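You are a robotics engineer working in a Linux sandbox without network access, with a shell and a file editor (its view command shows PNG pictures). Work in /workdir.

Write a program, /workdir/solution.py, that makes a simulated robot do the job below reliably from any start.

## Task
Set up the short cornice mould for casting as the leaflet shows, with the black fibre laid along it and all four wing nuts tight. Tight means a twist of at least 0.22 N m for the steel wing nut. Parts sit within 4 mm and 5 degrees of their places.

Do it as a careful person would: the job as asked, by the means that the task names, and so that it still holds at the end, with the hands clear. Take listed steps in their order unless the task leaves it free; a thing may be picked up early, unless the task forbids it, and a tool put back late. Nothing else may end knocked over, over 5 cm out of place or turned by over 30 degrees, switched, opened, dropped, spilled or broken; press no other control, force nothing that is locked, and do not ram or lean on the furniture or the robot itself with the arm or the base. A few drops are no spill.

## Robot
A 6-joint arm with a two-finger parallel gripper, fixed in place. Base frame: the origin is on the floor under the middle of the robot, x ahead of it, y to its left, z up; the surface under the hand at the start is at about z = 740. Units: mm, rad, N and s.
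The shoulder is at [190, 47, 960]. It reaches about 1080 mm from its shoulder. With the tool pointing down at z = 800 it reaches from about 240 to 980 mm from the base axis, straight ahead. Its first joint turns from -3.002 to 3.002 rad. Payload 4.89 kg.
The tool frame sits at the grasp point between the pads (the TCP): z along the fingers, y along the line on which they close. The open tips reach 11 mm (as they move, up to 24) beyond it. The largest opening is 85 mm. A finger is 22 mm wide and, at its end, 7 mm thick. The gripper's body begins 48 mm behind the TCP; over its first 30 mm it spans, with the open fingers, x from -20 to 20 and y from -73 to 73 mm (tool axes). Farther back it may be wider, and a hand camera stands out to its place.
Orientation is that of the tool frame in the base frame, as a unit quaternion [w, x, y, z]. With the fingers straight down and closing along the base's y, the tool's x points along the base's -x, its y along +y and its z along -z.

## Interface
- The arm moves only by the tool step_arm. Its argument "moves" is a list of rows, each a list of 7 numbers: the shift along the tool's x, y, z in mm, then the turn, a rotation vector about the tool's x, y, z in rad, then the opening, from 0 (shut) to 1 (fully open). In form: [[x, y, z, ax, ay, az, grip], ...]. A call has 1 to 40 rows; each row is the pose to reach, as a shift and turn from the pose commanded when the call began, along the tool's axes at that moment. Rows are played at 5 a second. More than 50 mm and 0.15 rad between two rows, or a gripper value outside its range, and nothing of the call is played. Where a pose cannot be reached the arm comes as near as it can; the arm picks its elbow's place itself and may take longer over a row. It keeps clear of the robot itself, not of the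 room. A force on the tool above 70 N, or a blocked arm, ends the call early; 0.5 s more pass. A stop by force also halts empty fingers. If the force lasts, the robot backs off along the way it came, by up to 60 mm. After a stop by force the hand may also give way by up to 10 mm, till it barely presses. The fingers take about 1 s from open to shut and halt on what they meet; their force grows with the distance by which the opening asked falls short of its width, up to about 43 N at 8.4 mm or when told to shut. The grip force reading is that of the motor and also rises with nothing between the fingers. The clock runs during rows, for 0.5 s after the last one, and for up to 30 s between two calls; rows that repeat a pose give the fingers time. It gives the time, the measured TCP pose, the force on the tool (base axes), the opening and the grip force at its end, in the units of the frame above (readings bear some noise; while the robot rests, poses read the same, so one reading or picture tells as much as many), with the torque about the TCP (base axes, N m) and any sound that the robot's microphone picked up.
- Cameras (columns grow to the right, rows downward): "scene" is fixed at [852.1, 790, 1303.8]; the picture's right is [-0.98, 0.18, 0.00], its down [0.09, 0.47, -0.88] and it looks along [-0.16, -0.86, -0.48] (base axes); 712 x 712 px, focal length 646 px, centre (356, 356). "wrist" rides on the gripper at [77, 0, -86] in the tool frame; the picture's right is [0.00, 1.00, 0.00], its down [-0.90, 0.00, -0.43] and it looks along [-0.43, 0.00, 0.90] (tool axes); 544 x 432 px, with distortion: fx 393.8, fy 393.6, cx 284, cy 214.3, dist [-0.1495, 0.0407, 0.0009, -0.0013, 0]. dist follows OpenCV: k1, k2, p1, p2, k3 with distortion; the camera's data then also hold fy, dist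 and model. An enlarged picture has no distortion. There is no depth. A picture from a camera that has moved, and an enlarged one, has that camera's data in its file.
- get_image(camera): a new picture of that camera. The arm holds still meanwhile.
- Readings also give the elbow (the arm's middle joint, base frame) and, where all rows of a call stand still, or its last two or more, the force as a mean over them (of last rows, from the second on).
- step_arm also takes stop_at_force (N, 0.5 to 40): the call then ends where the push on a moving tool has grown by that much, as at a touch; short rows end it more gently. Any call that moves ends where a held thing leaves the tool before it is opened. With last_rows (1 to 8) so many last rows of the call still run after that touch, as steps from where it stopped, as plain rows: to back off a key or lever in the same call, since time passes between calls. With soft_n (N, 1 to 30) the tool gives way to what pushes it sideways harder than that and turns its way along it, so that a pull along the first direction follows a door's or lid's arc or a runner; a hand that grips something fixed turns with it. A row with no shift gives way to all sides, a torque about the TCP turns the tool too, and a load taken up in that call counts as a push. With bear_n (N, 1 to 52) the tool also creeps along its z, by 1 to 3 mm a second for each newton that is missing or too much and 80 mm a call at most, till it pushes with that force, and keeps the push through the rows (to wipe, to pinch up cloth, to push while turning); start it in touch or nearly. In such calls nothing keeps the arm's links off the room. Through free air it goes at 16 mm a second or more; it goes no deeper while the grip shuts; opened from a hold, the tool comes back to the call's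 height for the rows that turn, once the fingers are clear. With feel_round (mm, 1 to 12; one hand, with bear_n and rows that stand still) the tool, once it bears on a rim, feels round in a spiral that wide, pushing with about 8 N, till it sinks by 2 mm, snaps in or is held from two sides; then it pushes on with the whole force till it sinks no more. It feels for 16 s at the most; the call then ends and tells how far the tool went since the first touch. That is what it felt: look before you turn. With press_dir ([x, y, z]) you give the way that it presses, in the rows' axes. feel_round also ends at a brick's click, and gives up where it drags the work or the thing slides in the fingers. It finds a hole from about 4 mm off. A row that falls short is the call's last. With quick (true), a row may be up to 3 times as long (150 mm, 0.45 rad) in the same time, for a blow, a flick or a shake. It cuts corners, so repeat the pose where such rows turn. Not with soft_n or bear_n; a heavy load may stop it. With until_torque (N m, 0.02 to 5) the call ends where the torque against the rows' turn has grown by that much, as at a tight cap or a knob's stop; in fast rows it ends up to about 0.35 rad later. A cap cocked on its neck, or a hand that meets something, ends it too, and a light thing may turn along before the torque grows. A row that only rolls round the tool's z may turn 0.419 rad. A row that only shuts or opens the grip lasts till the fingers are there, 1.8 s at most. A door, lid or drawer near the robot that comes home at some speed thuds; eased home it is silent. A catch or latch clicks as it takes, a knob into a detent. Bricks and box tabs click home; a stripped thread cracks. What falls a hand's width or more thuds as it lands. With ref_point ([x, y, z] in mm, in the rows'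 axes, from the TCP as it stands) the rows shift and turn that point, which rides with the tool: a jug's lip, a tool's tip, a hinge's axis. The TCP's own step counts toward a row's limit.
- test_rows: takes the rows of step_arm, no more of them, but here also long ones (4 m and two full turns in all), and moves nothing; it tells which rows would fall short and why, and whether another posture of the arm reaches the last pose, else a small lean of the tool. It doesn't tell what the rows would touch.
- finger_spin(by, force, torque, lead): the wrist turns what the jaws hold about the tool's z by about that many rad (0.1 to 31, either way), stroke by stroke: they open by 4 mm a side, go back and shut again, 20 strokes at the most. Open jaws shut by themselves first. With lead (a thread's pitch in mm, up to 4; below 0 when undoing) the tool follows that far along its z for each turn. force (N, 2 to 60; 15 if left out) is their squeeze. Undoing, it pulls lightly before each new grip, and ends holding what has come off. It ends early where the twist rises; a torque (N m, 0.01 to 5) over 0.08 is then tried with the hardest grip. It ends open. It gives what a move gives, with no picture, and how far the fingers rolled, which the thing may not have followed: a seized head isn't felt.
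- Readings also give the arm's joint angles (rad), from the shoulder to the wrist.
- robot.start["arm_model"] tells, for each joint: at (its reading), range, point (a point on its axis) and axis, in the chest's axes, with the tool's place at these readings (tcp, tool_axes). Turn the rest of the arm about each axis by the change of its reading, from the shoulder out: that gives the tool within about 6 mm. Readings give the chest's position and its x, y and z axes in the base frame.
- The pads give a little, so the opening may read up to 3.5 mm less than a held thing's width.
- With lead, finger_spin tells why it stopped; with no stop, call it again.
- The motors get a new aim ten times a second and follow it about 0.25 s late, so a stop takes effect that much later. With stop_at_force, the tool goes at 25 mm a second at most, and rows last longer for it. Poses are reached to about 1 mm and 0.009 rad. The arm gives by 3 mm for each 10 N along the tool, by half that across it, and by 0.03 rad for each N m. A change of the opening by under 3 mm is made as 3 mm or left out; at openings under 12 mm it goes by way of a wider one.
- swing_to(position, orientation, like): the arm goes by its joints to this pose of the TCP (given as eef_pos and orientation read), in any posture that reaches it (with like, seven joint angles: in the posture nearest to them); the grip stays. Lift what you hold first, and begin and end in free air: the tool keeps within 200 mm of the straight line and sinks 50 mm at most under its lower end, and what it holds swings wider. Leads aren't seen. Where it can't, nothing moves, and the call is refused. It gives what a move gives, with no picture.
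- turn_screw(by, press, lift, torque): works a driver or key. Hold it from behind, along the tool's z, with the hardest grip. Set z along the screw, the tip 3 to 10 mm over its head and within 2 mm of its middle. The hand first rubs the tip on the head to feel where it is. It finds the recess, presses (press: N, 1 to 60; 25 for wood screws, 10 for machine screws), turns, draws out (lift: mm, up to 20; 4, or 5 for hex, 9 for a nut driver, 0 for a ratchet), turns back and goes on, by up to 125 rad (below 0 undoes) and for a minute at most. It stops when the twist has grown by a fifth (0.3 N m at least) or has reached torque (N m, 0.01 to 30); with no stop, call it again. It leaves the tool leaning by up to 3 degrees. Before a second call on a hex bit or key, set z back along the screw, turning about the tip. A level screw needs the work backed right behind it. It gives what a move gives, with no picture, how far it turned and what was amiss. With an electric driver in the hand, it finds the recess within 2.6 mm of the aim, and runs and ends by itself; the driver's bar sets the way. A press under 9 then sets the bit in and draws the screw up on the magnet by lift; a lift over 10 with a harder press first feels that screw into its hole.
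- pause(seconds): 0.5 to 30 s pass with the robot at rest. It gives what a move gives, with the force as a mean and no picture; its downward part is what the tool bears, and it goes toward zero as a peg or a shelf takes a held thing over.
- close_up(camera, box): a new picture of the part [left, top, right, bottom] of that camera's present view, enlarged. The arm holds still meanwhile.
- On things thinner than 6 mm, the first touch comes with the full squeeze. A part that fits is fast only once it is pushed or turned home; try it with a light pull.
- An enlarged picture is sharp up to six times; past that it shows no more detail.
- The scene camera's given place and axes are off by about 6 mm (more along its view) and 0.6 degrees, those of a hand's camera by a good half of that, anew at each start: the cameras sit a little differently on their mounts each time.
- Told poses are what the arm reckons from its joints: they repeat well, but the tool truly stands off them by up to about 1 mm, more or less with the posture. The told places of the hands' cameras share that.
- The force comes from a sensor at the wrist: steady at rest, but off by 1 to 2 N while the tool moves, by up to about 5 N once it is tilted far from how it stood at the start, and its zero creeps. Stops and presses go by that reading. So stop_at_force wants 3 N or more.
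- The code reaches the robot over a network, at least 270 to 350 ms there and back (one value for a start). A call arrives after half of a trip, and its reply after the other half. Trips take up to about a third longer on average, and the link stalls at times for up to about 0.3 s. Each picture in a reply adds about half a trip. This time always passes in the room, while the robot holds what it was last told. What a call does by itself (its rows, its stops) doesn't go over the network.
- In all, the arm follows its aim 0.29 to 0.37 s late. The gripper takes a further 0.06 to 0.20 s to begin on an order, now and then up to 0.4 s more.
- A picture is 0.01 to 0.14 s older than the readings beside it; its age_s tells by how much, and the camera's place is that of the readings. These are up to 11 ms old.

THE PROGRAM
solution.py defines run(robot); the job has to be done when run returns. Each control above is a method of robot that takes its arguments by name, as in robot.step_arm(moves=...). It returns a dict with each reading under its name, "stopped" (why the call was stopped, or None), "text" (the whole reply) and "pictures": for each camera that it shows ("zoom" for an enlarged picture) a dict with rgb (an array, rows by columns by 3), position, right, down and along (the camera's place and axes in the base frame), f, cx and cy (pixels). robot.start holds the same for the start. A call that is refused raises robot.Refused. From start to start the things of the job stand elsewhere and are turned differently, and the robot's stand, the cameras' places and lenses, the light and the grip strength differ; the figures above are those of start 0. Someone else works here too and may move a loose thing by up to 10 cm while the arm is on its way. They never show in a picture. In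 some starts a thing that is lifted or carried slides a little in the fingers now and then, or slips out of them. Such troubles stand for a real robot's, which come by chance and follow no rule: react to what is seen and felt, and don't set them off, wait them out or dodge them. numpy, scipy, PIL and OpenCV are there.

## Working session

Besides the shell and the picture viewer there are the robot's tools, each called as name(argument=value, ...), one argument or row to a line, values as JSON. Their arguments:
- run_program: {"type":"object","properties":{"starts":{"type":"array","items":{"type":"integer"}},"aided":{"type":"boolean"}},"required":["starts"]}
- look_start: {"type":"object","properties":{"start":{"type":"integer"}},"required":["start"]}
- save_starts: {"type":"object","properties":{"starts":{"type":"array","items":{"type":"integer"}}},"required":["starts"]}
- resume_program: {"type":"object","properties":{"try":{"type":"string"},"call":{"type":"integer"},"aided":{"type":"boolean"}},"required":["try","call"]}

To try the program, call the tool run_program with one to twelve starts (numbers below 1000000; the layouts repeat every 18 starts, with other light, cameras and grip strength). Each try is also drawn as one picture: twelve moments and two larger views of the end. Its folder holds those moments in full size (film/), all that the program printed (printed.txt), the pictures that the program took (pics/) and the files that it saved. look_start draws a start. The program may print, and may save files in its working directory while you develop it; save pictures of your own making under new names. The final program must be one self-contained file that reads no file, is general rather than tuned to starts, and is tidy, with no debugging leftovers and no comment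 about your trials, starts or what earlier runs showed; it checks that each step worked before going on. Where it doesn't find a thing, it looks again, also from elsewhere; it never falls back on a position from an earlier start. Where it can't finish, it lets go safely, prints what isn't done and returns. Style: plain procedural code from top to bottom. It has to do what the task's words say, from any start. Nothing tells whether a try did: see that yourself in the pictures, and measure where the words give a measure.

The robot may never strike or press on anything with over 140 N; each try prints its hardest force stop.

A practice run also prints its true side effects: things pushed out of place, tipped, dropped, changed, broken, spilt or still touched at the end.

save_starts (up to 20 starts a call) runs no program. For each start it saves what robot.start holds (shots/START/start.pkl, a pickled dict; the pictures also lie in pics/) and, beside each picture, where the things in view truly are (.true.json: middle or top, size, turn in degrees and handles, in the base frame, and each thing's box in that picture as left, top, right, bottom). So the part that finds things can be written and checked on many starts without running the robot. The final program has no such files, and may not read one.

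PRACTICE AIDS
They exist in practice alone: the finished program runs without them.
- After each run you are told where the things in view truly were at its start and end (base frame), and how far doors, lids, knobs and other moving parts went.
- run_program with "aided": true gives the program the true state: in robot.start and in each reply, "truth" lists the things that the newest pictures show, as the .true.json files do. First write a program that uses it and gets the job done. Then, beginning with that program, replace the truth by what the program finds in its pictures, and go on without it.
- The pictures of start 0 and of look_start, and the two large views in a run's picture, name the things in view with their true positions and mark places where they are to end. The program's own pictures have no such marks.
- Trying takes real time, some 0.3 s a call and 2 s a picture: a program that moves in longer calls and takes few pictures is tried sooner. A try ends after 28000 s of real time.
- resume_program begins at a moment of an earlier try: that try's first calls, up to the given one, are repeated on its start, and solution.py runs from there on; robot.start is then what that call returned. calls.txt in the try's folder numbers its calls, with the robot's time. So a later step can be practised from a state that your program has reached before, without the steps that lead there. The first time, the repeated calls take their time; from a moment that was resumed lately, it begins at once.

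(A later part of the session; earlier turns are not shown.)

```bash
cd /workdir && cat src/a_geometry.py src/b_shapes.py src/d_arm.py
```

```text
import functools
import math
from types import SimpleNamespace

import cv2
import numpy as np
from scipy.spatial.transform import Rotation

EX, EY, EZ = np.eye(3)


# ---------------------------------------------------------------- frames

def unit(v):
    return v / np.linalg.norm(v, axis=-1, keepdims=True)


def turn(vector):
    return Rotation.from_rotvec(vector).as_matrix()


def turn_of(matrix):
    return Rotation.from_matrix(matrix[:3, :3]).as_rotvec()


def frame(origin=(0, 0, 0), axes=np.eye(3)):
    pose = np.eye(4)
    pose[:3, :3] = axes
    pose[:3, 3] = origin
    return pose


def shift(x, y, z):
    return frame((x, y, z))


def spin(axis, angle):
    return frame(axes=turn(axis * angle))


def inverse(pose):
    return frame(-pose[:3, :3].T @ pose[:3, 3], pose[:3, :3].T)


def carry(pose, points):
    return np.asarray(points, float) @ pose[:3, :3].T + pose[:3, 3]


def moved(pose, offset):
    """The pose shifted along the base axes."""
    return frame(offset) @ pose


def heading(vector):
    return np.arctan2(vector[1], vector[0])


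def wrap(angle, period=2 * np.pi):
    return (angle + period / 2) % period - period / 2


def apart(a, b):
    """Distance and angle between two poses."""
    return np.linalg.norm(a[:3, 3] - b[:3, 3]), np.linalg.norm(turn_of(inverse(a) @ b))


def blend(a, b, share):
    return frame(a[:3, 3] + share * (b[:3, 3] - a[:3, 3]),
                 a[:3, :3] @ turn(share * turn_of(inverse(a) @ b)))


# ---------------------------------------------------------------- shapes
# A shape lists straight edges (ends and the normals of the two faces), rings
# (centre, axis, radius, hollow), cones (two centres, two radii), the points that
# span a rounded body, and the boxes (low and high corner) that fill it.

def prism(outline, axis, low, high):
    """Outward edges of an anticlockwise outline drawn out along an axis."""
    u, v, w = np.roll(np.eye(3), -axis - 1, axis=0)
    bends = [a * u + b * v for a, b in outline]
    edges = []
    for before, here, after in zip(np.roll(bends, 1, 0), bends, np.roll(bends, -1, 0)):
        side, last = unit(np.cross(after - here, w)), unit(np.cross(here - before, w))
        edges.append((here + low * w, after + low * w, side, -w))
        edges.append((here + high * w, after + high * w, side, w))
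        if np.cross(last, side) @ w > 0:
            edges.append((here + low * w, here + high * w, last, side))
    return edges


def rectangle(a, b):
    return [(-a, -b), (a, -b), (a, b), (-a, b)]


def mirrored(half):
    """An outline from its right half, given from bottom to top."""
    return list(half) + [(-a, b) for a, b in reversed(half)]


def box(x, y, z):
    """Corners of a box; a single number stands for a span from minus to plus."""
    return np.array([(-s, s) if np.isscalar(s) else sorted(s) for s in (x, y, z)], float).T


def corners(boxes):
    picks = np.indices((2, 2, 2)).reshape(3, -1).T
    return boxes[:, picks, [0, 1, 2]]


def shape(edges=(), rings=(), cones=(), boxes=(), body=()):
    return {"edges": np.array(edges, float).reshape(-1, 4, 3), "rings": list(rings), "cones": list(cones),
            "body": np.array(body, float), "boxes": np.array(boxes, float).reshape(-1, 2, 3)}


def point(x, y, z):
    return np.array([x, y, z], float)


SIDES = (-1, 1)
STUD_X, STUD_Y, STUD_TOP = 108.3, 75.0, 48.0
PEG_X, GROOVE_X, NOTCH_Y, PIN_Y = 50.0, 157.1, 41.1, 20.0
PLATE, RULE_TOP, NOTCH_Z, BRIDGE_TOP = 18.0, 42.0, 36.0, 30.0
STUDS = [point(a * STUD_X, b * STUD_Y, STUD_TOP) for a in SIDES for b in SIDES]
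WING = [(7.3, 1.2), (12.1, 1.9), (19.1, 9.0), (20.6, 15.1), (18.0, 19.1), (12.9, 18.7), (6.2, 9.3)]
WING_TIPS = np.array([(side * 20.6, 0, 15.1) for side in SIDES])
# A wad's oval cross-sections: x, slant, y, half width, z, half height.
OVALS = [(-36.7, -1.1, -0.5, 7.5, 5.1, 2.8), (-32.4, -0.9, -1.8, 15.0, 5.4, 7.6), (-21.7, 3.5, -0.1, 20.1, 3.4, 20.1),
         (-7.5, 4.7, 0.1, 22.2, 4.3, 17.7), (6.2, 3.3, -0.6, 19.2, 3.3, 19.4), (26.6, 4.1, -1.9, 7.3, 10.4, 8.3),
         (36.5, 0.9, -0.2, 3.9, 5.5, 2.1)]
TEARDROP = [(x + side * slant, y + side * width) for side in SIDES for x, slant, y, width, _, _ in OVALS[::-side]]
SLOPE = point(0, np.cos(np.pi / 3), np.sin(np.pi / 3))
SHEET = [point(a * 210, 0, 6) + b * SLOPE for a, b in ((-1, 0), (1, 0), (1, 300), (-1, 300))]

SHAPES = {
    "bed": shape(
        prism(rectangle(200, 100), 2, -PLATE, 0),
        [(s, EZ, 3.2, False) for s in STUDS]
        + [(point(a * 190.8, b * 50, 0.1), EZ, 4.0, False) for a in SIDES for b in SIDES],
        [(s * (1, 1, 0), s - EZ, 3.9, 3.9) for s in STUDS],
        [box(200, 100, (-PLATE, 0))] + [box(150, y, (0, z)) for y, z in ((59, 17), (48, 22), (36, 27), (22, 31.5))]
        + [box(4, 4, (-STUD_TOP, 0)) + s for s in STUDS]),
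    "rule": shape(
        prism(mirrored([(180, -15), (180, 15), (164, 15), (164, 8), (150.3, 8), (150.3, 15)]),
              2, 0, RULE_TOP),
        [(point(a * STUD_X, 0, z), n * EZ, 4.6, True) for a in SIDES for z, n in ((RULE_TOP, 1), (0, -1))]
        + [(point(a * PEG_X, 0, 54), EZ, 2.1, False) for a in SIDES],
        [(point(a * PEG_X, 0, RULE_TOP), point(a * PEG_X, 0, 53), 3, 3) for a in SIDES],
        [box(150.3, 15, (0, RULE_TOP)), box(180, (-15, 8), (0, RULE_TOP))]
        + [box((a * 164, a * 180), 15, (0, RULE_TOP)) for a in SIDES]
        + [box(3, 3, (RULE_TOP, 54)) + a * PEG_X * EX for a in SIDES]),
    "grooves": shape(
        [(point(a * x, y, RULE_TOP), point(a * u, v, RULE_TOP), EZ, EZ) for a in SIDES
         for x, y, u, v in ((150.3, 14, 150.3, 9), (151.3, 8, 163, 8), (164, 9, 164, 14))]),
    "stop": shape(
        prism([(b, a) for a, b in reversed(mirrored(
            [(65, 0), (65, 48), (49.3, 48), (49.3, NOTCH_Z), (32.9, NOTCH_Z), (32.9, 48)]))], 1, -6, 6),
        boxes=[box(65, 6, (0, NOTCH_Z)), box(33, 6, (0, 48))]
        + [box((a * 49, a * 65), 6, (0, 48)) for a in SIDES]),
    "lath": shape(prism(rectangle(174, 7), 2, 0, 20), boxes=[box(174, 7, (0, 20))]),
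    "bridge": shape(
        prism([(b, a) for a, b in reversed(mirrored(
            [(60, 16), (60, 0), (87, 0), (87, BRIDGE_TOP)]))], 1, -9, 9),
        [(point(a * x, 0, z), n * EZ, r, True) for a in SIDES for x, r, low in ((STUD_Y, 3.8, 0), (PIN_Y, 3.2, 16))
         for z, n in ((BRIDGE_TOP, 1), (low, -1))],
        boxes=[box(87, 9, (16, BRIDGE_TOP))] + [box((a * 60, a * 87), 9, (0, 16)) for a in SIDES]),
    "pin": shape(
        rings=[(47 * EZ, EZ, 6.5, False), (32 * EZ, -EZ, 6.9, False), (0 * EZ, -EZ, 2.8, False)],
        cones=[(0 * EZ, 32 * EZ, 3, 3), (32 * EZ, 46 * EZ, 7, 7)],
        boxes=[box(3, 3, (0, 32)), box(7, 7, (32, 47))]),
    "nut": shape(
        [e for a in SIDES for e in prism([(z, a * x) for x, z in WING[::-a]], 1, -1.5, 1.5)],
        [(0 * EZ, -EZ, 7.5, False), (0 * EZ, -EZ, 4.2, True), (9.4 * EZ, EZ, 6.2, False), (9.4 * EZ, EZ, 4.2, True)],
        [(0 * EZ, 9.4 * EZ, 7.5, 6.2)],
        [box(6.5, 6.5, (0, 9.4))] + [box((a * 6, a * 20.6), 1.5, (2, 19)) for a in SIDES]),
    "wad": shape(
        body=[(x + slant * np.cos(a), y + width * np.cos(a), np.clip(z + height * np.sin(a), 0.5, 19.5))
              for x, slant, y, width, z, height in OVALS for a in np.arange(12) * np.pi / 6],
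        boxes=[box((-36, 22), 12, (0, 15)), box((-26, 6), 19, (0, 12)), box((-24, 10), 13, (0, 19)),
               box((22, 37), 6, (0, 12))]),
    "rack": shape(prism(rectangle(85, 21), 2, 0, 40), boxes=[box(85, 21, (0, 40))]),
    "berth": shape(boxes=[box(330, (135, 450), (-PLATE, 120)), box(330, (200, 450), (-PLATE, 270))]),
    "leaflet": shape(
        [(a, b, -SLOPE * EY, EZ) for a, b in zip(SHEET, np.roll(SHEET, -1, 0))],
        boxes=[box(211, (0, 220), (0, 6))]
        + [box(211, (y, y + 16), (y * 1.73, y * 1.73 + 26)) for y in range(0, 150, 10)] + [box(20, (100, 220), (0, 200))]),
}


# ---------------------------------------------------------------- the arm

TABLE = 740.0
JOINTS = [0, 1, 3, 4, 5, 6]
JOINT_ROOM = np.array([0.1, 0.1, 0.25, 0.1, 0.3, 0.08])
DOWN = frame(axes=np.diag([-1.0, 1.0, -1.0]))


def connect(robot):
    """The program's record of the robot and of what it has seen."""
    start, model = robot.start, robot.start["arm_model"]
    chest = frame(start["chest position"], np.array(start["chest axes"]).T)
    home = chest @ frame(model["tcp"], Rotation.from_matrix(np.array(model["tool_axes"]).T).as_matrix())
    cell = SimpleNamespace(
        robot=robot, home=home, aim=home, opening=85.0,
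        zero=np.array(model["at"])[JOINTS], limits=np.array(model["range"])[JOINTS],
        pivots=carry(chest, np.array(model["point"])[JOINTS]),
        axes=unit(np.array(model["axis"])[JOINTS] @ chest[:3, :3].T),
        lens=start["pictures"]["wrist"], correction=np.eye(4), table=TABLE, held=None, grasp=None, things=[],
        before=[], shaken=False)
    cell.mount = inverse(home) @ camera_frame(cell.lens)
    upright, pivots, _ = forward(cell, np.zeros(6))
    cell.links = (*np.diff(pivots[1:4, 2]), pivots[4, 1] - pivots[0, 1], pivots[5, 0] - pivots[4, 0],
                  upright[1, 3] - pivots[4, 1])
    note(cell, start)
    return cell


def note(cell, reply):
    w, x, y, z = reply["orientation"]
    cell.tool = frame(reply["eef_pos"], Rotation.from_quat([x, y, z, w]).as_matrix())
    cell.joints = np.array(reply["joint angles"])[JOINTS]
    cell.width = reply["grip_width"]
    cell.squeeze = reply["gripper_force"]  #dbg
    cell.force = np.array(reply.get("mean force", reply["force"]), float)
    cell.moment = np.array(reply["moment"], float)
    cell.stopped = reply["stopped"]
    cell.text = reply["text"]
    return reply


def forward(cell, joints):
    """The tool's pose, and the joints' points and axes, at these joint angles."""
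    pose, pivots, axes = np.eye(4), [], []
    for pivot, axis, change in zip(cell.pivots, cell.axes, joints - cell.zero):
        pivots.append(pose[:3, :3] @ pivot + pose[:3, 3])
        axes.append(pose[:3, :3] @ axis)
        rotation = cv2.Rodrigues(axis * change)[0]
        pose = pose @ frame(pivot - rotation @ pivot, rotation)
    return pose @ cell.home, np.array(pivots), np.array(axes)


def solve(cell, goal, spare=1.0):
    """Joint angles for a tool pose with the elbow up; None if it is out of reach."""
    upper, lower, aside, elbow, hand = cell.links
    x, z = goal[:3, 0], goal[:3, 2]
    wrist = goal[:3, 3] - hand * z - cell.pivots[0]
    radius = math.hypot(wrist[0], wrist[1])
    if radius < 200 + 80 * spare:
        return None
    first = math.atan2(wrist[1], wrist[0]) - math.asin(aside / radius)
    outward, sideways = np.array([[math.cos(first), math.sin(first), 0], [-math.sin(first), math.cos(first), 0]])
    pitch = math.atan2(-z @ outward, -z[2])
    out, up = wrist @ outward - elbow * math.cos(pitch), wrist[2] + elbow * math.sin(pitch)
    bend = (out ** 2 + up ** 2 - upper ** 2 - lower ** 2) / (2 * upper * lower)
    if abs(bend) >= 1:
        return None
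    third = math.acos(bend)
    second = math.atan2(out, up) - math.atan2(lower * math.sin(third), upper + lower * bend)
    back = math.sin(pitch) * EZ - math.cos(pitch) * outward
    joints = np.array([first, second, third, second + third - pitch, math.acos(np.clip(z @ sideways, -1, 1)),
                       math.atan2(-goal[:3, 1] @ back, x @ back)])
    room = np.minimum(joints - cell.limits[:, 0], cell.limits[:, 1] - joints) - spare * JOINT_ROOM
    return joints if room.min() > 0 or not spare else None


def play(cell, poses, opening=None, **options):
    """Play tool poses as rows; returns whether all of them were run."""
    if opening is not None:
        cell.opening = float(np.clip(opening, 0, 85))
    for first in range(0, len(poses), 40):
        part = poses[first:first + 40]
        steps = [inverse(cell.aim) @ pose for pose in part]
        rows = [np.r_[step[:3, 3], turn_of(step), cell.opening / 85].tolist() for step in steps]
        note(cell, cell.robot.step_arm(moves=rows, **options))
        if cell.stopped or "bear_n" in options:
            cell.aim = halted([cell.aim] + part, cell.tool) if "row's line" in cell.text else cell.tool
            return not cell.stopped
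        cell.aim = part[-1]
    return True


def halted(poses, tool):
    """The pose on a path that is nearest to where the tool has stopped."""
    def coordinates(pose):
        return np.r_[pose[:3, 3] - tool[:3, 3], 100 * turn_of(pose @ inverse(tool))]

    nearest = []
    for a, b in zip(poses, poses[1:]):
        here, way = coordinates(a), coordinates(b) - coordinates(a)
        share = np.clip(-here @ way / (way @ way + 1e-9), 0, 1)
        nearest.append((np.linalg.norm(here + share * way), blend(a, b, share)))
    return min(nearest, key=lambda pair: pair[0])[1]


def line(start, goal, step=40.0, angle=0.12):
    distance, turned = apart(start, goal)
    count = int(max(1, np.ceil(distance / step), np.ceil(turned / angle)))
    return [blend(start, goal, k / count) for k in range(1, count + 1)]


def go(cell, goal, opening=None, step=40.0, **options):
    return play(cell, line(cell.aim, goal, step) + [goal], opening, **options)


def jaws(cell, opening):
    play(cell, [cell.aim] * 3, opening)


def trim(cell, goal, spot=(0, 0, 0)):
    """In free air, bring a point that rides with the tool as near to its goal as the arm's steps allow."""
    for _ in range(3):
        twist = np.round(turn_of(goal @ inverse(cell.tool)) / ANGLE_STEP * 0.85) * ANGLE_STEP
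        reached = frame(cell.tool[:3, 3], turn(twist) @ cell.tool[:3, :3])
        offset = np.round((carry(goal, spot) - carry(reached, spot)) * 0.9)
        if not offset.any() and not twist.any():
            break
        better = frame(cell.aim[:3, 3] + offset, turn(twist) @ cell.aim[:3, :3])
        play(cell, line(cell.aim, better) + [better] * 2)


ANGLE_STEP = np.radians(0.5)


def tip(opening):
    """How far the finger tips reach beyond the TCP."""
    return np.sqrt(57.5 ** 2 - (opening / 2 - 5.5) ** 2) - 33


def hand_boxes(opening):
    half, end = opening / 2, tip(opening)
    boxes = [box(20, 43, (-48, -100)), box(38, 38, (-100, -190)), box((-56, -30), 18, (-82, -125)),
             box((60, 98), 16, (-83, -117)), box((30, 70), 8, (-100, -130))]
    for side in SIDES:
        boxes += [box(11, (side * half, side * (half + 7.5)), (end, end - 38)),
                  box(8, (side * half, side * (half + 14)), (end - 6, end - 38)),
                  box(15, (side * half, side * (half + 31)), (end - 38, end - 58)),
                  box(20, (side * 10, side * max(half + 31, 64)), (end - 58, -92))]
    return np.array(boxes)


# ---------------------------------------------------------------- pictures

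def camera_frame(picture):
    axes = np.array([picture["right"], picture["down"], picture["along"]]).T
    return frame(picture["position"], Rotation.from_matrix(axes).as_matrix())


def as_view(picture, eye):
    rgb = np.ascontiguousarray(picture["rgb"])
    return {"rgb": rgb, "soft": cv2.GaussianBlur(rgb.astype(np.float32), (0, 0), 0.8), "eye": eye,
            "f": picture["f"], "centre": np.array([picture["cx"], picture["cy"]]) - 0.5, "blockers": []}


def raw_pixels(cell, tool, points):
    """Where points lie in the hand camera's plain picture."""
    local = carry(inverse(tool @ cell.mount @ cell.correction), points)
    flat = local[:, :2] / np.maximum(local[:, 2:], 1)
    square = np.minimum(np.sum(flat ** 2, 1, keepdims=True), 1.5)
    k1, k2 = cell.lens["dist"][:2]
    return flat * (1 + k1 * square + k2 * square ** 2) * cell.lens["f"] + (cell.lens["cx"], cell.lens["cy"])


def look(cell, points=None, margin=8.0):
    """An undistorted picture of the hand camera, enlarged to these points if any are given."""
    size = np.array(cell.lens["rgb"].shape[1::-1], float)
    low, high = np.zeros(2), size
    if points is not None:
        points = np.atleast_2d(points)
        pixels = np.clip(raw_pixels(cell, cell.tool, points), 0, size)
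        distance = np.linalg.norm(points.mean(0) - (cell.tool @ cell.mount)[:3, 3])
        span = np.ptp(pixels, axis=0) + 2 * margin * cell.lens["f"] / distance
        span = size * np.clip((span / size).max(), 1 / 6, 1)
        low = np.clip((pixels.min(0) + pixels.max(0) - span) / 2, 0, size - span)
        high = low + span
    reply = cell.robot.close_up(camera="wrist", box=[int(round(v)) for v in (*low, *high)])
    picture = reply["pictures"]["zoom"]
    told = camera_frame(picture)
    cell.tool = told @ inverse(cell.mount)
    view = as_view(picture, told @ cell.correction)
    view["tool"] = cell.tool
    view["blockers"] = [(cell.tool, hand_boxes(cell.width)[5:], 1.5)]
    return view
```

```bash
cd /workdir && cat src/f_move.py src/g_plan.py
```

```text
# ---------------------------------------------------------------- keeping clear of things
# A solid is a 5 x 3 array: a box's centre, its half sizes and its three axes.

def solids(pose, boxes):
    axes = np.broadcast_to(pose[:3, :3].T, (len(boxes), 3, 3))
    return np.concatenate([carry(pose, boxes.mean(1))[:, None], np.diff(boxes, axis=1) / 2, axes], 1)


def bulk(thing):
    return solids(thing.pose, SHAPES[thing.kind]["boxes"])


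def extents(bodies):
    return np.einsum("nk,nkj->nj", bodies[:, 1], abs(bodies[:, 2:]))


def gap(ones, others, most=30.0):
    """The least room between two sets of solids; below zero where they overlap."""
    if not len(ones) or not len(others):
        return most
    rough = abs(ones[:, None, 0] - others[None, :, 0]) - extents(ones)[:, None] - extents(others)[None]
    first, second = np.nonzero(rough.max(2) < most)
    if not len(first):
        return most
    a, b = ones[first], others[second]
    crossed = np.cross(a[:, 2:, None], b[:, None, 2:]).reshape(-1, 9, 3)
    axes = np.concatenate([a[:, 2:], b[:, 2:], crossed / (np.linalg.norm(crossed, axis=2, keepdims=True) + 1e-9)], 1)
    room = abs(axes @ (a[:, 0] - b[:, 0])[..., None])
    for body in (a, b):
        room = room - abs(axes @ body[:, 2:].transpose(0, 2, 1)) @ body[:, 1, :, None]
    room = np.where(abs(axes).sum(2) > 0.5, room[..., 0], -1e3)
    return min(most, room.max(1).min())


def surroundings(cell, *but, floor=0):
    """The solids of all known things, but for those named and the one in the hand."""
    bodies = [solids(pose, boxes) for pose, boxes, _ in blockers(cell, cell.held, *but)]
    return np.concatenate(bodies + [slab(cell.table + floor)])


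def slab(top):
    return solids(shift(0, 0, top), box(2000, 2000, (-200, 0))[None])


def wrist_solids(cell, tool, joints):
    """The arm's last links, with a berth round them."""
    _, forearm, aside, elbow, hand = cell.links
    link = frame(tool[:3, 3] - hand * tool[:3, 2], turn(EZ * joints[0]) @ turn(EY * (joints[1] + joints[2] - joints[3])))
    return np.concatenate([solids(tool, box(46, 46, (-150, -305))[None]),
                           solids(link, np.array([box((-165, 0), 50, 50), box((-160, -45), (-185, 60), 55)])),
                           solids(link @ shift(-elbow, -aside, 0) @ spin(EY, joints[3]), box(45, 50, (-forearm, 0))[None])])


def clearance(cell, tool, opening, others, joints=None):
    bodies = solids(tool, hand_boxes(opening))
    if joints is not None:
        bodies = np.concatenate([bodies, wrist_solids(cell, tool, joints)])
    return gap(bodies, others)


def joint_path(cell, start, goal):
    """Tool poses, a row apart, along a straight line in the joints. A loaded hand goes at half speed."""
    count, step = 1, 22 if cell.held else 45
    while True:
        angles = np.linspace(start, goal, count + 1)
        poses = [forward(cell, joints)[0] for joints in angles]
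        stride = max(max(d / step, a / 0.138) for d, a in map(apart, poses, poses[1:]))
        if stride <= 1:
            return list(zip(poses[1:], angles[1:]))
        count = max(count + 1, int(count * stride))


def carried(cell, tool, opening, joints=None):
    """The solids of the hand, of its load and, where joint angles are given, of the wrist."""
    bodies = [solids(tool, hand_boxes(opening))]
    if cell.held:
        bodies.append(solids(tool @ inverse(cell.grasp), SHAPES[cell.held.kind]["boxes"]))
    if joints is not None:
        bodies.append(wrist_solids(cell, tool, joints))
    return np.concatenate(bodies)


def lowest(bodies):
    return (bodies[:, 0, 2] - extents(bodies)[:, 2]).min()


def way_out(cell, tool, joints, back, height):
    """Joint angles by which the tool leaves a pose: back along its fingers, then straight up to a height."""
    stops, backed = [joints], tool @ shift(0, 0, -back)
    lift = max(0, height - backed[2, 3])
    count = int(lift / 110) + 1
    for k in range(not back, count + 1):
        angles = solve(cell, moved(backed, EZ * lift * k / count), 0)
        if angles is None:
            angles = stops[-1] - np.array([0, 0.35, -0.3, -0.05, 0, 0]) * lift / count / 200
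        stops.append(np.r_[angles[:5], joints[5] + wrap(angles[5] - joints[5])])
    return stops


def route(cell, goal, opening):
    """A path to a tool pose that clears all that is known, and whatever else may stand on the table; or None."""
    others = surroundings(cell)
    first, last = solve(cell, cell.aim, 0), solve(cell, goal, 0)
    first = cell.joints.copy() if first is None else first
    first[5] = cell.joints[5] + wrap(first[5] - cell.joints[5])

    def room(tool, joints):
        bodies = carried(cell, tool, max(opening, cell.width), joints)
        return np.array([gap(bodies, others), lowest(bodies) - cell.table - CRUISE + 30])

    needed = np.minimum(22, np.minimum(room(cell.aim, first), room(goal, last)) - 1)
    low, best = min(cell.aim[2, 3], goal[2, 3]), (-np.inf, None)
    for back in (0, 120):
        for rise, draw_in in ((0, 0), (40, 0), (90, 0), (150, 0), (150, 1), (240, 0), (300, 1), (420, 0), (420, 1)):
            out, home = way_out(cell, cell.aim, first, back, low + rise), way_out(cell, goal, last, back, low + rise)
            stops = out + [(out[-1] + home[-1]) / 2 + (0, -0.35, 0.4, 0.05, 0, 0)] * draw_in + home[::-1]
            path = [step for a, b in zip(stops, stops[1:]) if abs(a - b).max() > 0.01 for step in joint_path(cell, a, b)]
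            least = np.min([needed] + [room(*step) for step in path[:-1]], axis=0)
            if least[0] >= min(needed[0], 10) and (least - needed).min() > best[0]:
                best = (least - needed).min(), [pose for pose, _ in path[:-1]] + [goal]
            if best[0] >= 0:
                return best[1]
    print('    route short by', best[0], needed)  #dbg
    return best[1]


def reckon(cell):
    """After stops the commanded pose is known only roughly. In free air the tool shows where it is."""
    distance, angle = apart(cell.aim, cell.tool)
    if distance > 2.5 or angle > 0.015: print('    drift', round(distance, 1), round(1000 * angle))  #dbg
    cell.aim = blend(cell.aim, cell.tool, 1 - 1 / max(distance, angle / 0.007, 1.33))


def travel(cell, goal, opening=None):
    """Go to a pose through free air; returns whether the tool got there."""
    reckon(cell)
    path = solve(cell, goal, 0) is not None and route(cell, goal, cell.opening if opening is None else opening)
    if not path:
        return False
    arrived = play(cell, path + [goal] * 2, opening)
    reckon(cell)
    return arrived


CRUISE = 75.0
SIGHT = np.array([-0.3, 0.0, 0.954])


def vantage(cell, target, distance, roll=None, lean=None):
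    """A free tool pose from which the hand camera sees a point, steeply unless a lean is asked."""
    target, eye = np.asarray(target, float), cell.mount[:3, 3]
    outward = unit((target - cell.pivots[0]) * (1, 1, 0))
    others, options = surroundings(cell), []
    for tilt in (0, 0.25, 0.5, 0.75):
        for nod in (0, 0.3) if lean is None else (lean,):
            for yaw in np.arange(24) * np.pi / 12:
                axes = turn(np.cross(outward, EZ) * tilt) @ turn(EZ * yaw) @ DOWN[:3, :3] @ turn(EY * nod)
                for far in distance * np.array([1, 1.3, 1.7]):
                    tool = frame(target - axes @ (eye + far * SIGHT), axes)
                    joints = solve(cell, tool)
                    if joints is not None:
                        slant = tilt if lean is not None else np.arccos(-axes[2] @ unit(SIGHT))
                        effort = 0.12 * abs(joints - cell.joints).sum() if roll is None else abs(joints[5] - roll)
                        options.append((2 * slant + effort + 1.5 * far / distance, tool, joints))
    for _, tool, joints in sorted(options, key=lambda option: option[0]):
        if clearance(cell, tool, cell.width, others, joints) >= 30 and not screened(cell, tool, target):
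            return tool
    return None


def screened(cell, tool, target):
    """Whether the leaflet stands between the hand camera and a point."""
    eye = (tool @ cell.mount)[:3, 3]
    for thing in cell.things:
        back = inverse(thing.pose)
        if thing.kind == "leaflet" and hidden(carry(back, eye), carry(back, [target]), SHAPES["leaflet"]["boxes"])[0]:
            return True
    return False

# ---------------------------------------------------------------- planning grasps
# A grasp is the tool's pose in the frame of the thing that it holds.

# How far a thing is guided by its seat, and how much of that it may slide down by itself.
ENTRY = {"rule": STUD_TOP, "stop": RULE_TOP, "wad": 0, "lath": 12, "bridge": 12, "pin": 32, "nut": 0}
SLIDE = {"rule": 14, "stop": 16, "wad": 4, "lath": 4, "bridge": 4, "pin": 8, "nut": 0}
PITCHES = (0, -10, 10, -20, 20, -30, 30, -40, 40, -50, 50)
LEANS = (0, -8, 8, -17, 17, -28, 28, -38, 38)
FETCH = 10
# A bar's width, its lower and upper face, the heights and spots at which it is pinched, and the cost of a spot.
BARS = {"rule": (30, 0, 42, (19, 25), (0, -15, 15, -30, 30), 0.1),
        "stop": (12, 0, 48, (29, 35), (0, -12, 12, -24, 24), 0.05),
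        "lath": (14, 0, 20, (4, 9), range(-160, 161, 20), 0.025),
        "bridge": (18, 16, 30, (13.5, 19), range(-75, 76, 15), 0.05)}


def hold(cost, base, width, pitches=PITCHES, leans=(0,), rough=False):
    """Where a thing can be pinched: base is the frame of the finger tips' lowest point.

    A hold that costs FETCH or more only serves to get the thing to a better spot or pose.
    In a rough one the thing may turn as the fingers shut.
    """
    return SimpleNamespace(cost=cost, base=base, width=width, pitches=pitches, leans=leans, rough=rough)


def bar_holds(thing):
    width, low, high, levels, spots, rate = BARS[thing.kind]
    holds = [hold(abs(x) * rate + abs(z - levels[0]) / 4, shift(x, 0, z), width, leans=LEANS) for z in levels for x in spots]
    for quarter in range(4) if thing.odd else ():
        across, deep = (high - low, width) if quarter % 2 else (width, high - low)
        top = shift(0, 0, (low + high) / 2) @ spin(EX, quarter * np.pi / 2) @ shift(0, 0, deep / 2)
        holds += [hold(FETCH + abs(x) * rate + 40 / bite, shift(x, 0, 0) @ top @ shift(0, 0, -bite), across,
                       leans=LEANS[:5])
                  for x in spots for bite in min(deep - 1.5, 23) * np.array([1, 0.75, 0.45])
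                  if (thing.pose @ top)[2, 2] > -0.3]
    return holds


def stands_up(thing):
    return thing.pose[2, 2] > 0.97


def nut_holds(thing):
    """Across the tips of the wings."""
    if stands_up(thing):
        return [hold(0, shift(0, 0, 7) @ spin(EZ, np.pi / 2), 41, (0,))]
    if abs(thing.pose[2, 0]) > 0.45:
        return []
    bottom = carry(thing.pose, skin("nut"))[:, 2].min() - 0.8
    level = frame(np.r_[carry(thing.pose, WING_TIPS.mean(0))[:2], bottom]) @ spin(EZ, heading(thing.pose[:3, 0]) + np.pi / 2)
    return [hold(abs(x) / 10 + up / 3, inverse(thing.pose) @ level @ shift(x, 0, tips_gap(thing) + up), 41)
            for x in (0, -4.5, 4.5, -8.5, 8.5) for up in (0, 2.5)]


def tips_gap(thing):
    """How far the finger tips stay off the table; they must brush it to get hold of a wing that lies on it."""
    if thing.kind != "nut":
        return 1.2
    low = carry(thing.pose, WING_TIPS)[:, 2].min() - carry(thing.pose, skin("nut"))[:, 2].min()
    return float(np.clip(low - 5, -1.0, 1.2))


def rough_holds(thing):
    """From above, for a small thing that lies anyhow. The farther it must turn between the pads, the worse."""
    points, holds = carry(thing.pose, skin(thing.kind)), []
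    along = heading(thing.pose[:3, 2 if thing.kind == "pin" else 0])
    narrowest = min(np.ptp(points @ turn(EZ * (along + yaw)) @ EY) for yaw in (0, np.pi / 2))
    for yaw in np.arange(12) * np.pi / 12:
        slant = abs(np.sin(2 * yaw)) * (np.ptp(points @ turn(EZ * (along + yaw)) @ EY) - narrowest + 6) / 4
        for aside in (0, -6, 6):
            level = frame(points.mean(0)) @ spin(EZ, along + yaw) @ shift(aside, 0, 0)
            local = carry(inverse(level), points)
            local = local[abs(local[:, 0]) < 12]
            low, high = local.min(0) - 0.8, local.max(0) + 0.8
            for share in (0.1, 0.35, 0.55):
                base = level @ shift(0, (low[1] + high[1]) / 2, low[2] + share * (high[2] - low[2]))
                holds.append(hold(FETCH + slant + abs(aside) / 4 + 6 * share,
                                  inverse(thing.pose) @ base, high[1] - low[1], rough=True))
    return holds


def holds(thing):
    if thing.kind in BARS:
        return bar_holds(thing)
    if thing.kind == "pin":
        return rough_holds(thing) + [hold(0.3 * (low - 34), shift(0, 0, low) @ spin(EZ, yaw), 14, PITCHES + (-62, 62))
                                     for low in (34, 38) for yaw in np.arange(24) * np.pi / 24 + heading(thing.pose[2])]
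    return rough_holds(thing) + (nut_holds(thing) if thing.kind == "nut" else [hold(0, shift(-9, 0, 2.5), 40)])


def grasps(thing, fetching):
    """All ways to take a thing from above, the best first. A hand that leans across a bar rolls it into its pads."""
    options = []
    for spot in [spot for spot in holds(thing) if fetching or spot.cost < FETCH]:
        for pitch in np.radians(spot.pitches):
            rise = 7 * np.cos(pitch) + 11 * abs(np.sin(pitch))
            pose = spot.base @ shift(0, 0, rise) @ DOWN @ spin(EY, pitch) @ shift(0, 0, 7 - tip(spot.width))
            cost = spot.cost + 2 * abs(pitch)
            if thing.kind == "nut" and not spot.rough:
                x, _, z = carry(inverse(pose), WING_TIPS).T
                bite = min(11 - abs(x).max(), tip(spot.width) - z.max())
                cost += 10 / bite if bite > 1.2 else np.inf
            if cost < np.inf and (thing.pose @ pose)[2, 2] < -0.4:
                options += [SimpleNamespace(cost=cost + 1.5 * bool(lean) + 4 * abs(lean), pose=pose @ half, lean=lean,
                                            width=spot.width, rough=spot.rough)
                            for half in (np.eye(4), HALF_TURN) for lean in np.radians(spot.leans)]
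    return sorted(options, key=lambda option: option.cost)


HALF_TURN = spin(EZ, np.pi)


def closing_pose(cell, thing, grasp):
    """Where the tool shuts for a grasp, with the finger tips kept off the table."""
    reach = tip(grasp.width) - 8
    tool = thing.pose @ grasp.pose @ shift(0, 0, reach) @ spin(EX, grasp.lean) @ shift(0, 0, -reach)
    pads = solids(tool, hand_boxes(grasp.width + 14 * bool(grasp.lean))[5:])
    return moved(tool, EZ * max(0, cell.table + tips_gap(thing) - lowest(pads)))


def above(cell, tool, height):
    """The tool raised, and drawn toward the robot where its reach calls for that."""
    inward = unit((cell.pivots[0] - tool[:3, 3]) * (1, 1, 0))
    poses = [moved(tool, height * EZ + pull * inward) for pull in (0, 10, 20, 35, 60, 100)]
    return next((pose for pose in poses if solve(cell, pose, 0.7) is not None), poses[-1])


def approach(cell, thing, tool, opening):
    """The poses by which the tool comes in: above all that stands on the table, then just short of the thing."""
    if thing.kind in BARS and abs(thing.pose[2, 0]) > 0.7:
        return above(cell, tool @ shift(0, 0, -90), 25), tool @ shift(0, 0, -75)
    low = lowest(solids(tool, hand_boxes(opening)[5:]))
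    top = carry(thing.pose, corners(SHAPES[thing.kind]["boxes"]))[..., 2].max() - 12 * (thing.kind == "rule")
    near = tool @ shift(0, 0, -(top + 6 - low) / max(-tool[2, 2], 0.5))
    return above(cell, near, max(25, cell.table + CRUISE - top - 6)), near


def pick_cost(cell, thing, tool, width, others):
    """The cost of coming in to a pose, and the best opening for that; None where it can't be done."""
    joints = solve(cell, tool)
    if joints is None or clearance(cell, tool, width + 5, others, joints) < 0.8:
        return None
    hover, near = approach(cell, thing, tool, width)
    if any(solve(cell, pose, 0.3) is None for pose in (hover, near, moved(tool, 15 * EZ))):
        return None
    if clearance(cell, tool, width, slab(cell.table), joints) < tips_gap(thing) - 0.3:
        return None
    own, best = bulk(thing), (0.8, None)
    for opening in np.minimum(85, width + np.array([20, 16, 12, 9, 7, 5])):
        inner = gap(solids(tool, hand_boxes(opening)), own)
        outer = min(clearance(cell, pose, opening, others, joints) for pose in (tool, blend(tool, near, 0.5), near, hover))
        if min(inner, outer) > best[0]:
            best = min(inner, outer), opening
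        if outer > inner:
            break
    return best[1] and (8 / best[0] + 2 * (1 + tool[2, 2]) + 0.02 * abs(joints[5] - cell.joints[5]), best[1])


def place_cost(cell, kind, grasp, width, goal, others):
    """The cost of letting a thing go at a goal, and how far above it; None where it can't be done."""
    tool = goal @ grasp
    joints = solve(cell, tool)
    if joints is None or solve(cell, moved(tool, EZ * (ENTRY[kind] + 50)), 0.7) is None:
        return None
    for slide in np.arange(0, SLIDE[kind] + 1, 2):
        room = min(clearance(cell, moved(tool, EZ * (slide + d)), width + 7, others, joints) for d in (0, 20))
        if room > 1:
            return 1 / room + 0.05 * slide + 0.01 * abs(joints[5]), slide
    return None


def steep_goals(kind, grasp, goals):
    """The goals at which the hand would still point down well enough."""
    least = 0.05 if kind == "nut" else 0.4
    return [(cost, goal) for cost, goal in goals if goal[2, :3] @ grasp[:3, 2] < -least]


def best_goal(cell, kind, grasp, width, goals, others):
    """Of goals with their costs, the one at which a held thing is best let go: cost, goal, slide."""
    best = None
    for cost, goal in sorted(steep_goals(kind, grasp, goals), key=lambda option: option[0]):
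        if best and cost + 0.3 > best[0] and cost > 0:
            break
        result = place_cost(cell, kind, grasp, width, goal, others)
        if result and (best is None or cost + result[0] < best[0]):
            best = cost + result[0], goal, result[1]
    return best


def plan_pick(cell, thing, goals=None, fetching=False):
    """The best way to take a thing so that it can be let go at one of the goals, if there are any."""
    others, best = surroundings(cell, thing, floor=-3), None
    for grasp in grasps(thing, fetching):
        if best and grasp.cost + 1 > best.cost:
            break
        if goals is not None and not steep_goals(thing.kind, grasp.pose, goals):
            continue
        tool = closing_pose(cell, thing, grasp)
        held = grasp.pose if grasp.lean else inverse(thing.pose) @ tool
        raised = apart(held, grasp.pose)[0]
        taking = raised < 7 and pick_cost(cell, thing, tool, grasp.width, others[:-1])
        if not taking:
            continue
        cost = grasp.cost + taking[0] + 0.2 * raised + 3 * sum(
            distance < 6 and angle < 0.15 for distance, angle in (apart(tool, other) for other in thing.misses))
        if goals and (best is None or cost < best.cost):
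            placing = best_goal(cell, thing.kind, held, grasp.width, goals, others)
            cost += placing[0] if placing else np.inf
        if cost < (best.cost if best else np.inf):
            best = SimpleNamespace(cost=cost, thing=thing, grasp=grasp, opening=taking[1])
    return best


def free_spots(cell, thing, ways):
    """The best poses on the table, with their costs, at which a thing rests in one of some ways with room all round.

    The top of a bar is not to face away from the robot, as the hand could not get at it there.
    """
    others = np.concatenate([surroundings(cell, thing)[:-1], solids(cell.bed.pose, box(230, 130, 60)[None])])
    boxes, spots = SHAPES[thing.kind]["boxes"], []
    for way in ways:
        rest = resting(thing.kind, way)[0]
        for spot in chart(cell.bed.pose @ shift(0, -50, -PLATE), (560, 160), 40).points.reshape(-1, 3):
            outward = (spot - cell.pivots[0]) * (1, 1, 0)
            for yaw in np.arange(12) * np.pi / 6 if 480 < np.linalg.norm(outward) < 800 else ():
                pose = frame(spot) @ spin(EZ, yaw) @ rest
                if thing.kind in BARS and pose[:3, 2] @ unit(outward) > 0.3:
                    continue
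                room = gap(solids(pose, boxes), others, 80)
                if room > 25 and (abs(carry(inverse(cell.bed.pose) @ pose, corners(boxes))[..., :2]) < (590, 235)).all():
                    spots.append(((80 - room) / 10 + np.linalg.norm(spot - thing.pose[:3, 3]) / 300, pose))
    spots = sorted(spots, key=lambda option: option[0])[:60 * len(ways)]
    return [(0.1 + cost - spots[0][0], pose) for cost, pose in spots]


def parking(cell, thing):
    """Lists of free spots for a thing, the most useful first.

    A bar that has fallen over is stood on its end, to be taken by its other faces; a pin on its head is toppled.
    """
    now = frame(axes=thing.pose[:3, :3])
    if thing.kind in BARS:
        choices = [[np.eye(4)], [spin(EY, side * np.pi / 2) for side in SIDES], [spin(EX, k * np.pi / 2) for k in (1, 2, 3)]]
    elif thing.kind == "pin" and now[2, 2] < -0.5:
        choices = [[spin(axis, side) @ now for axis in (EX, EY) for side in SIDES]]
    else:
        choices = [[np.eye(4)]] if thing.kind == "wad" or now[2, 2] > 0.9 else []
    return (free_spots(cell, thing, ways) for ways in choices + [[now]])


def variants(kind, pose):
    """The poses in which a thing fills the same place, each with no cost."""
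    return [(0, pose @ spin(EZ, 2 * np.pi * k / SYMMETRY[kind])) for k in range(SYMMETRY[kind])]


def stands(cell):
    """Poses, with their costs, from which a wing nut that is let go comes to stand on a side rule.

    With the wings across the rule, the fingers can reach down on both sides of it.
    """
    spots = [(0, yaw, abs(yaw)) for yaw in (0, -0.4, 0.4)] + [
        (x, side * np.pi / 2, 1.5) for side in SIDES for x in (0, 141 * side)]
    return [(cost + abs(lean - 0.35) + 2 * (side > 0),
             cell.bed.pose @ shift(x, side * STUD_Y, RULE_TOP + 7.5 * np.sin(lean)) @ spin(EZ, yaw + flip)
             @ spin(EX, lean * (1 if flip else -1)))
            for side in SIDES for x, yaw, cost in spots for flip in (0, np.pi) for lean in np.radians([5, 17, 28])]


# ---------------------------------------------------------------- the mould

CORE_TOP = 31.5


def mould():
    """The places in the leaflet's order. Each names the places that it rests on, and where along it."""
    def place(name, kind, pose, *rests):
        return SimpleNamespace(name=name, kind=kind, pose=pose, rests=rests, thing=None, done=False)

    across = spin(EZ, np.pi / 2)
    hands, depths = {-1: "left", 1: "right"}, {-1: "near", 1: "far"}
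    rules = {b: place(f"{depths[b]} side rule", "rule", shift(0, b * STUD_Y, 0) @ spin(EZ, np.pi * (b > 0)))
             for b in (1, -1)}
    nuts = [place(f"{depths[b]} {hands[a]} wing nut", "nut", shift(a * STUD_X, b * STUD_Y, RULE_TOP))
            for b in (1, -1) for a in SIDES]
    stops = {a: place(f"{hands[a]} end stop", "stop", shift(a * GROOVE_X, 0, 0) @ across,
                      *[(rules[b], b * 63) for b in SIDES]) for a in SIDES}
    wads = [place(f"{name} fibre wad", "wad", shift(x, 0, CORE_TOP))
            for name, x in (("left", -100), ("middle", 0), ("right", 100))]
    laths = [place(f"{depths[b]} lath", "lath", shift(0, b * NOTCH_Y, NOTCH_Z),
                   *[(stops[a], a * GROOVE_X) for a in SIDES]) for b in (1, -1)]
    bridges = {a: place(f"{hands[a]} bridge", "bridge", shift(a * PEG_X, 0, RULE_TOP) @ across,
                        *[(rules[b], b * STUD_Y) for b in SIDES]) for a in SIDES}
    pins = [place(f"{depths[b]} {hands[a]} pin", "pin", shift(a * PEG_X, b * PIN_Y, RULE_TOP + BRIDGE_TOP - 32),
                  (bridges[a], 0)) for a in SIDES for b in (1, -1)]
    return [*rules.values(), *nuts, *stops.values(), *wads, *laths, *bridges.values(), *pins]


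def seat(cell, place):
    """Where a place really is: it goes with the things that it rests on."""
    drawn = cell.bed.pose @ place.pose
    if not place.rests:
        return drawn
    ends = carry(drawn, [x * EX for _, x in place.rests])
    real = np.array([carry(under.thing.pose @ inverse(cell.bed.pose @ under.pose), end)
                     for (under, _), end in zip(place.rests, ends)])
    yaw = wrap(heading(real[-1] - real[0]) - heading(ends[-1] - ends[0]))
    return frame(drawn[:3, 3] + (real - ends).mean(0) * (1, 1, 0), turn(EZ * yaw) @ drawn[:3, :3])
```

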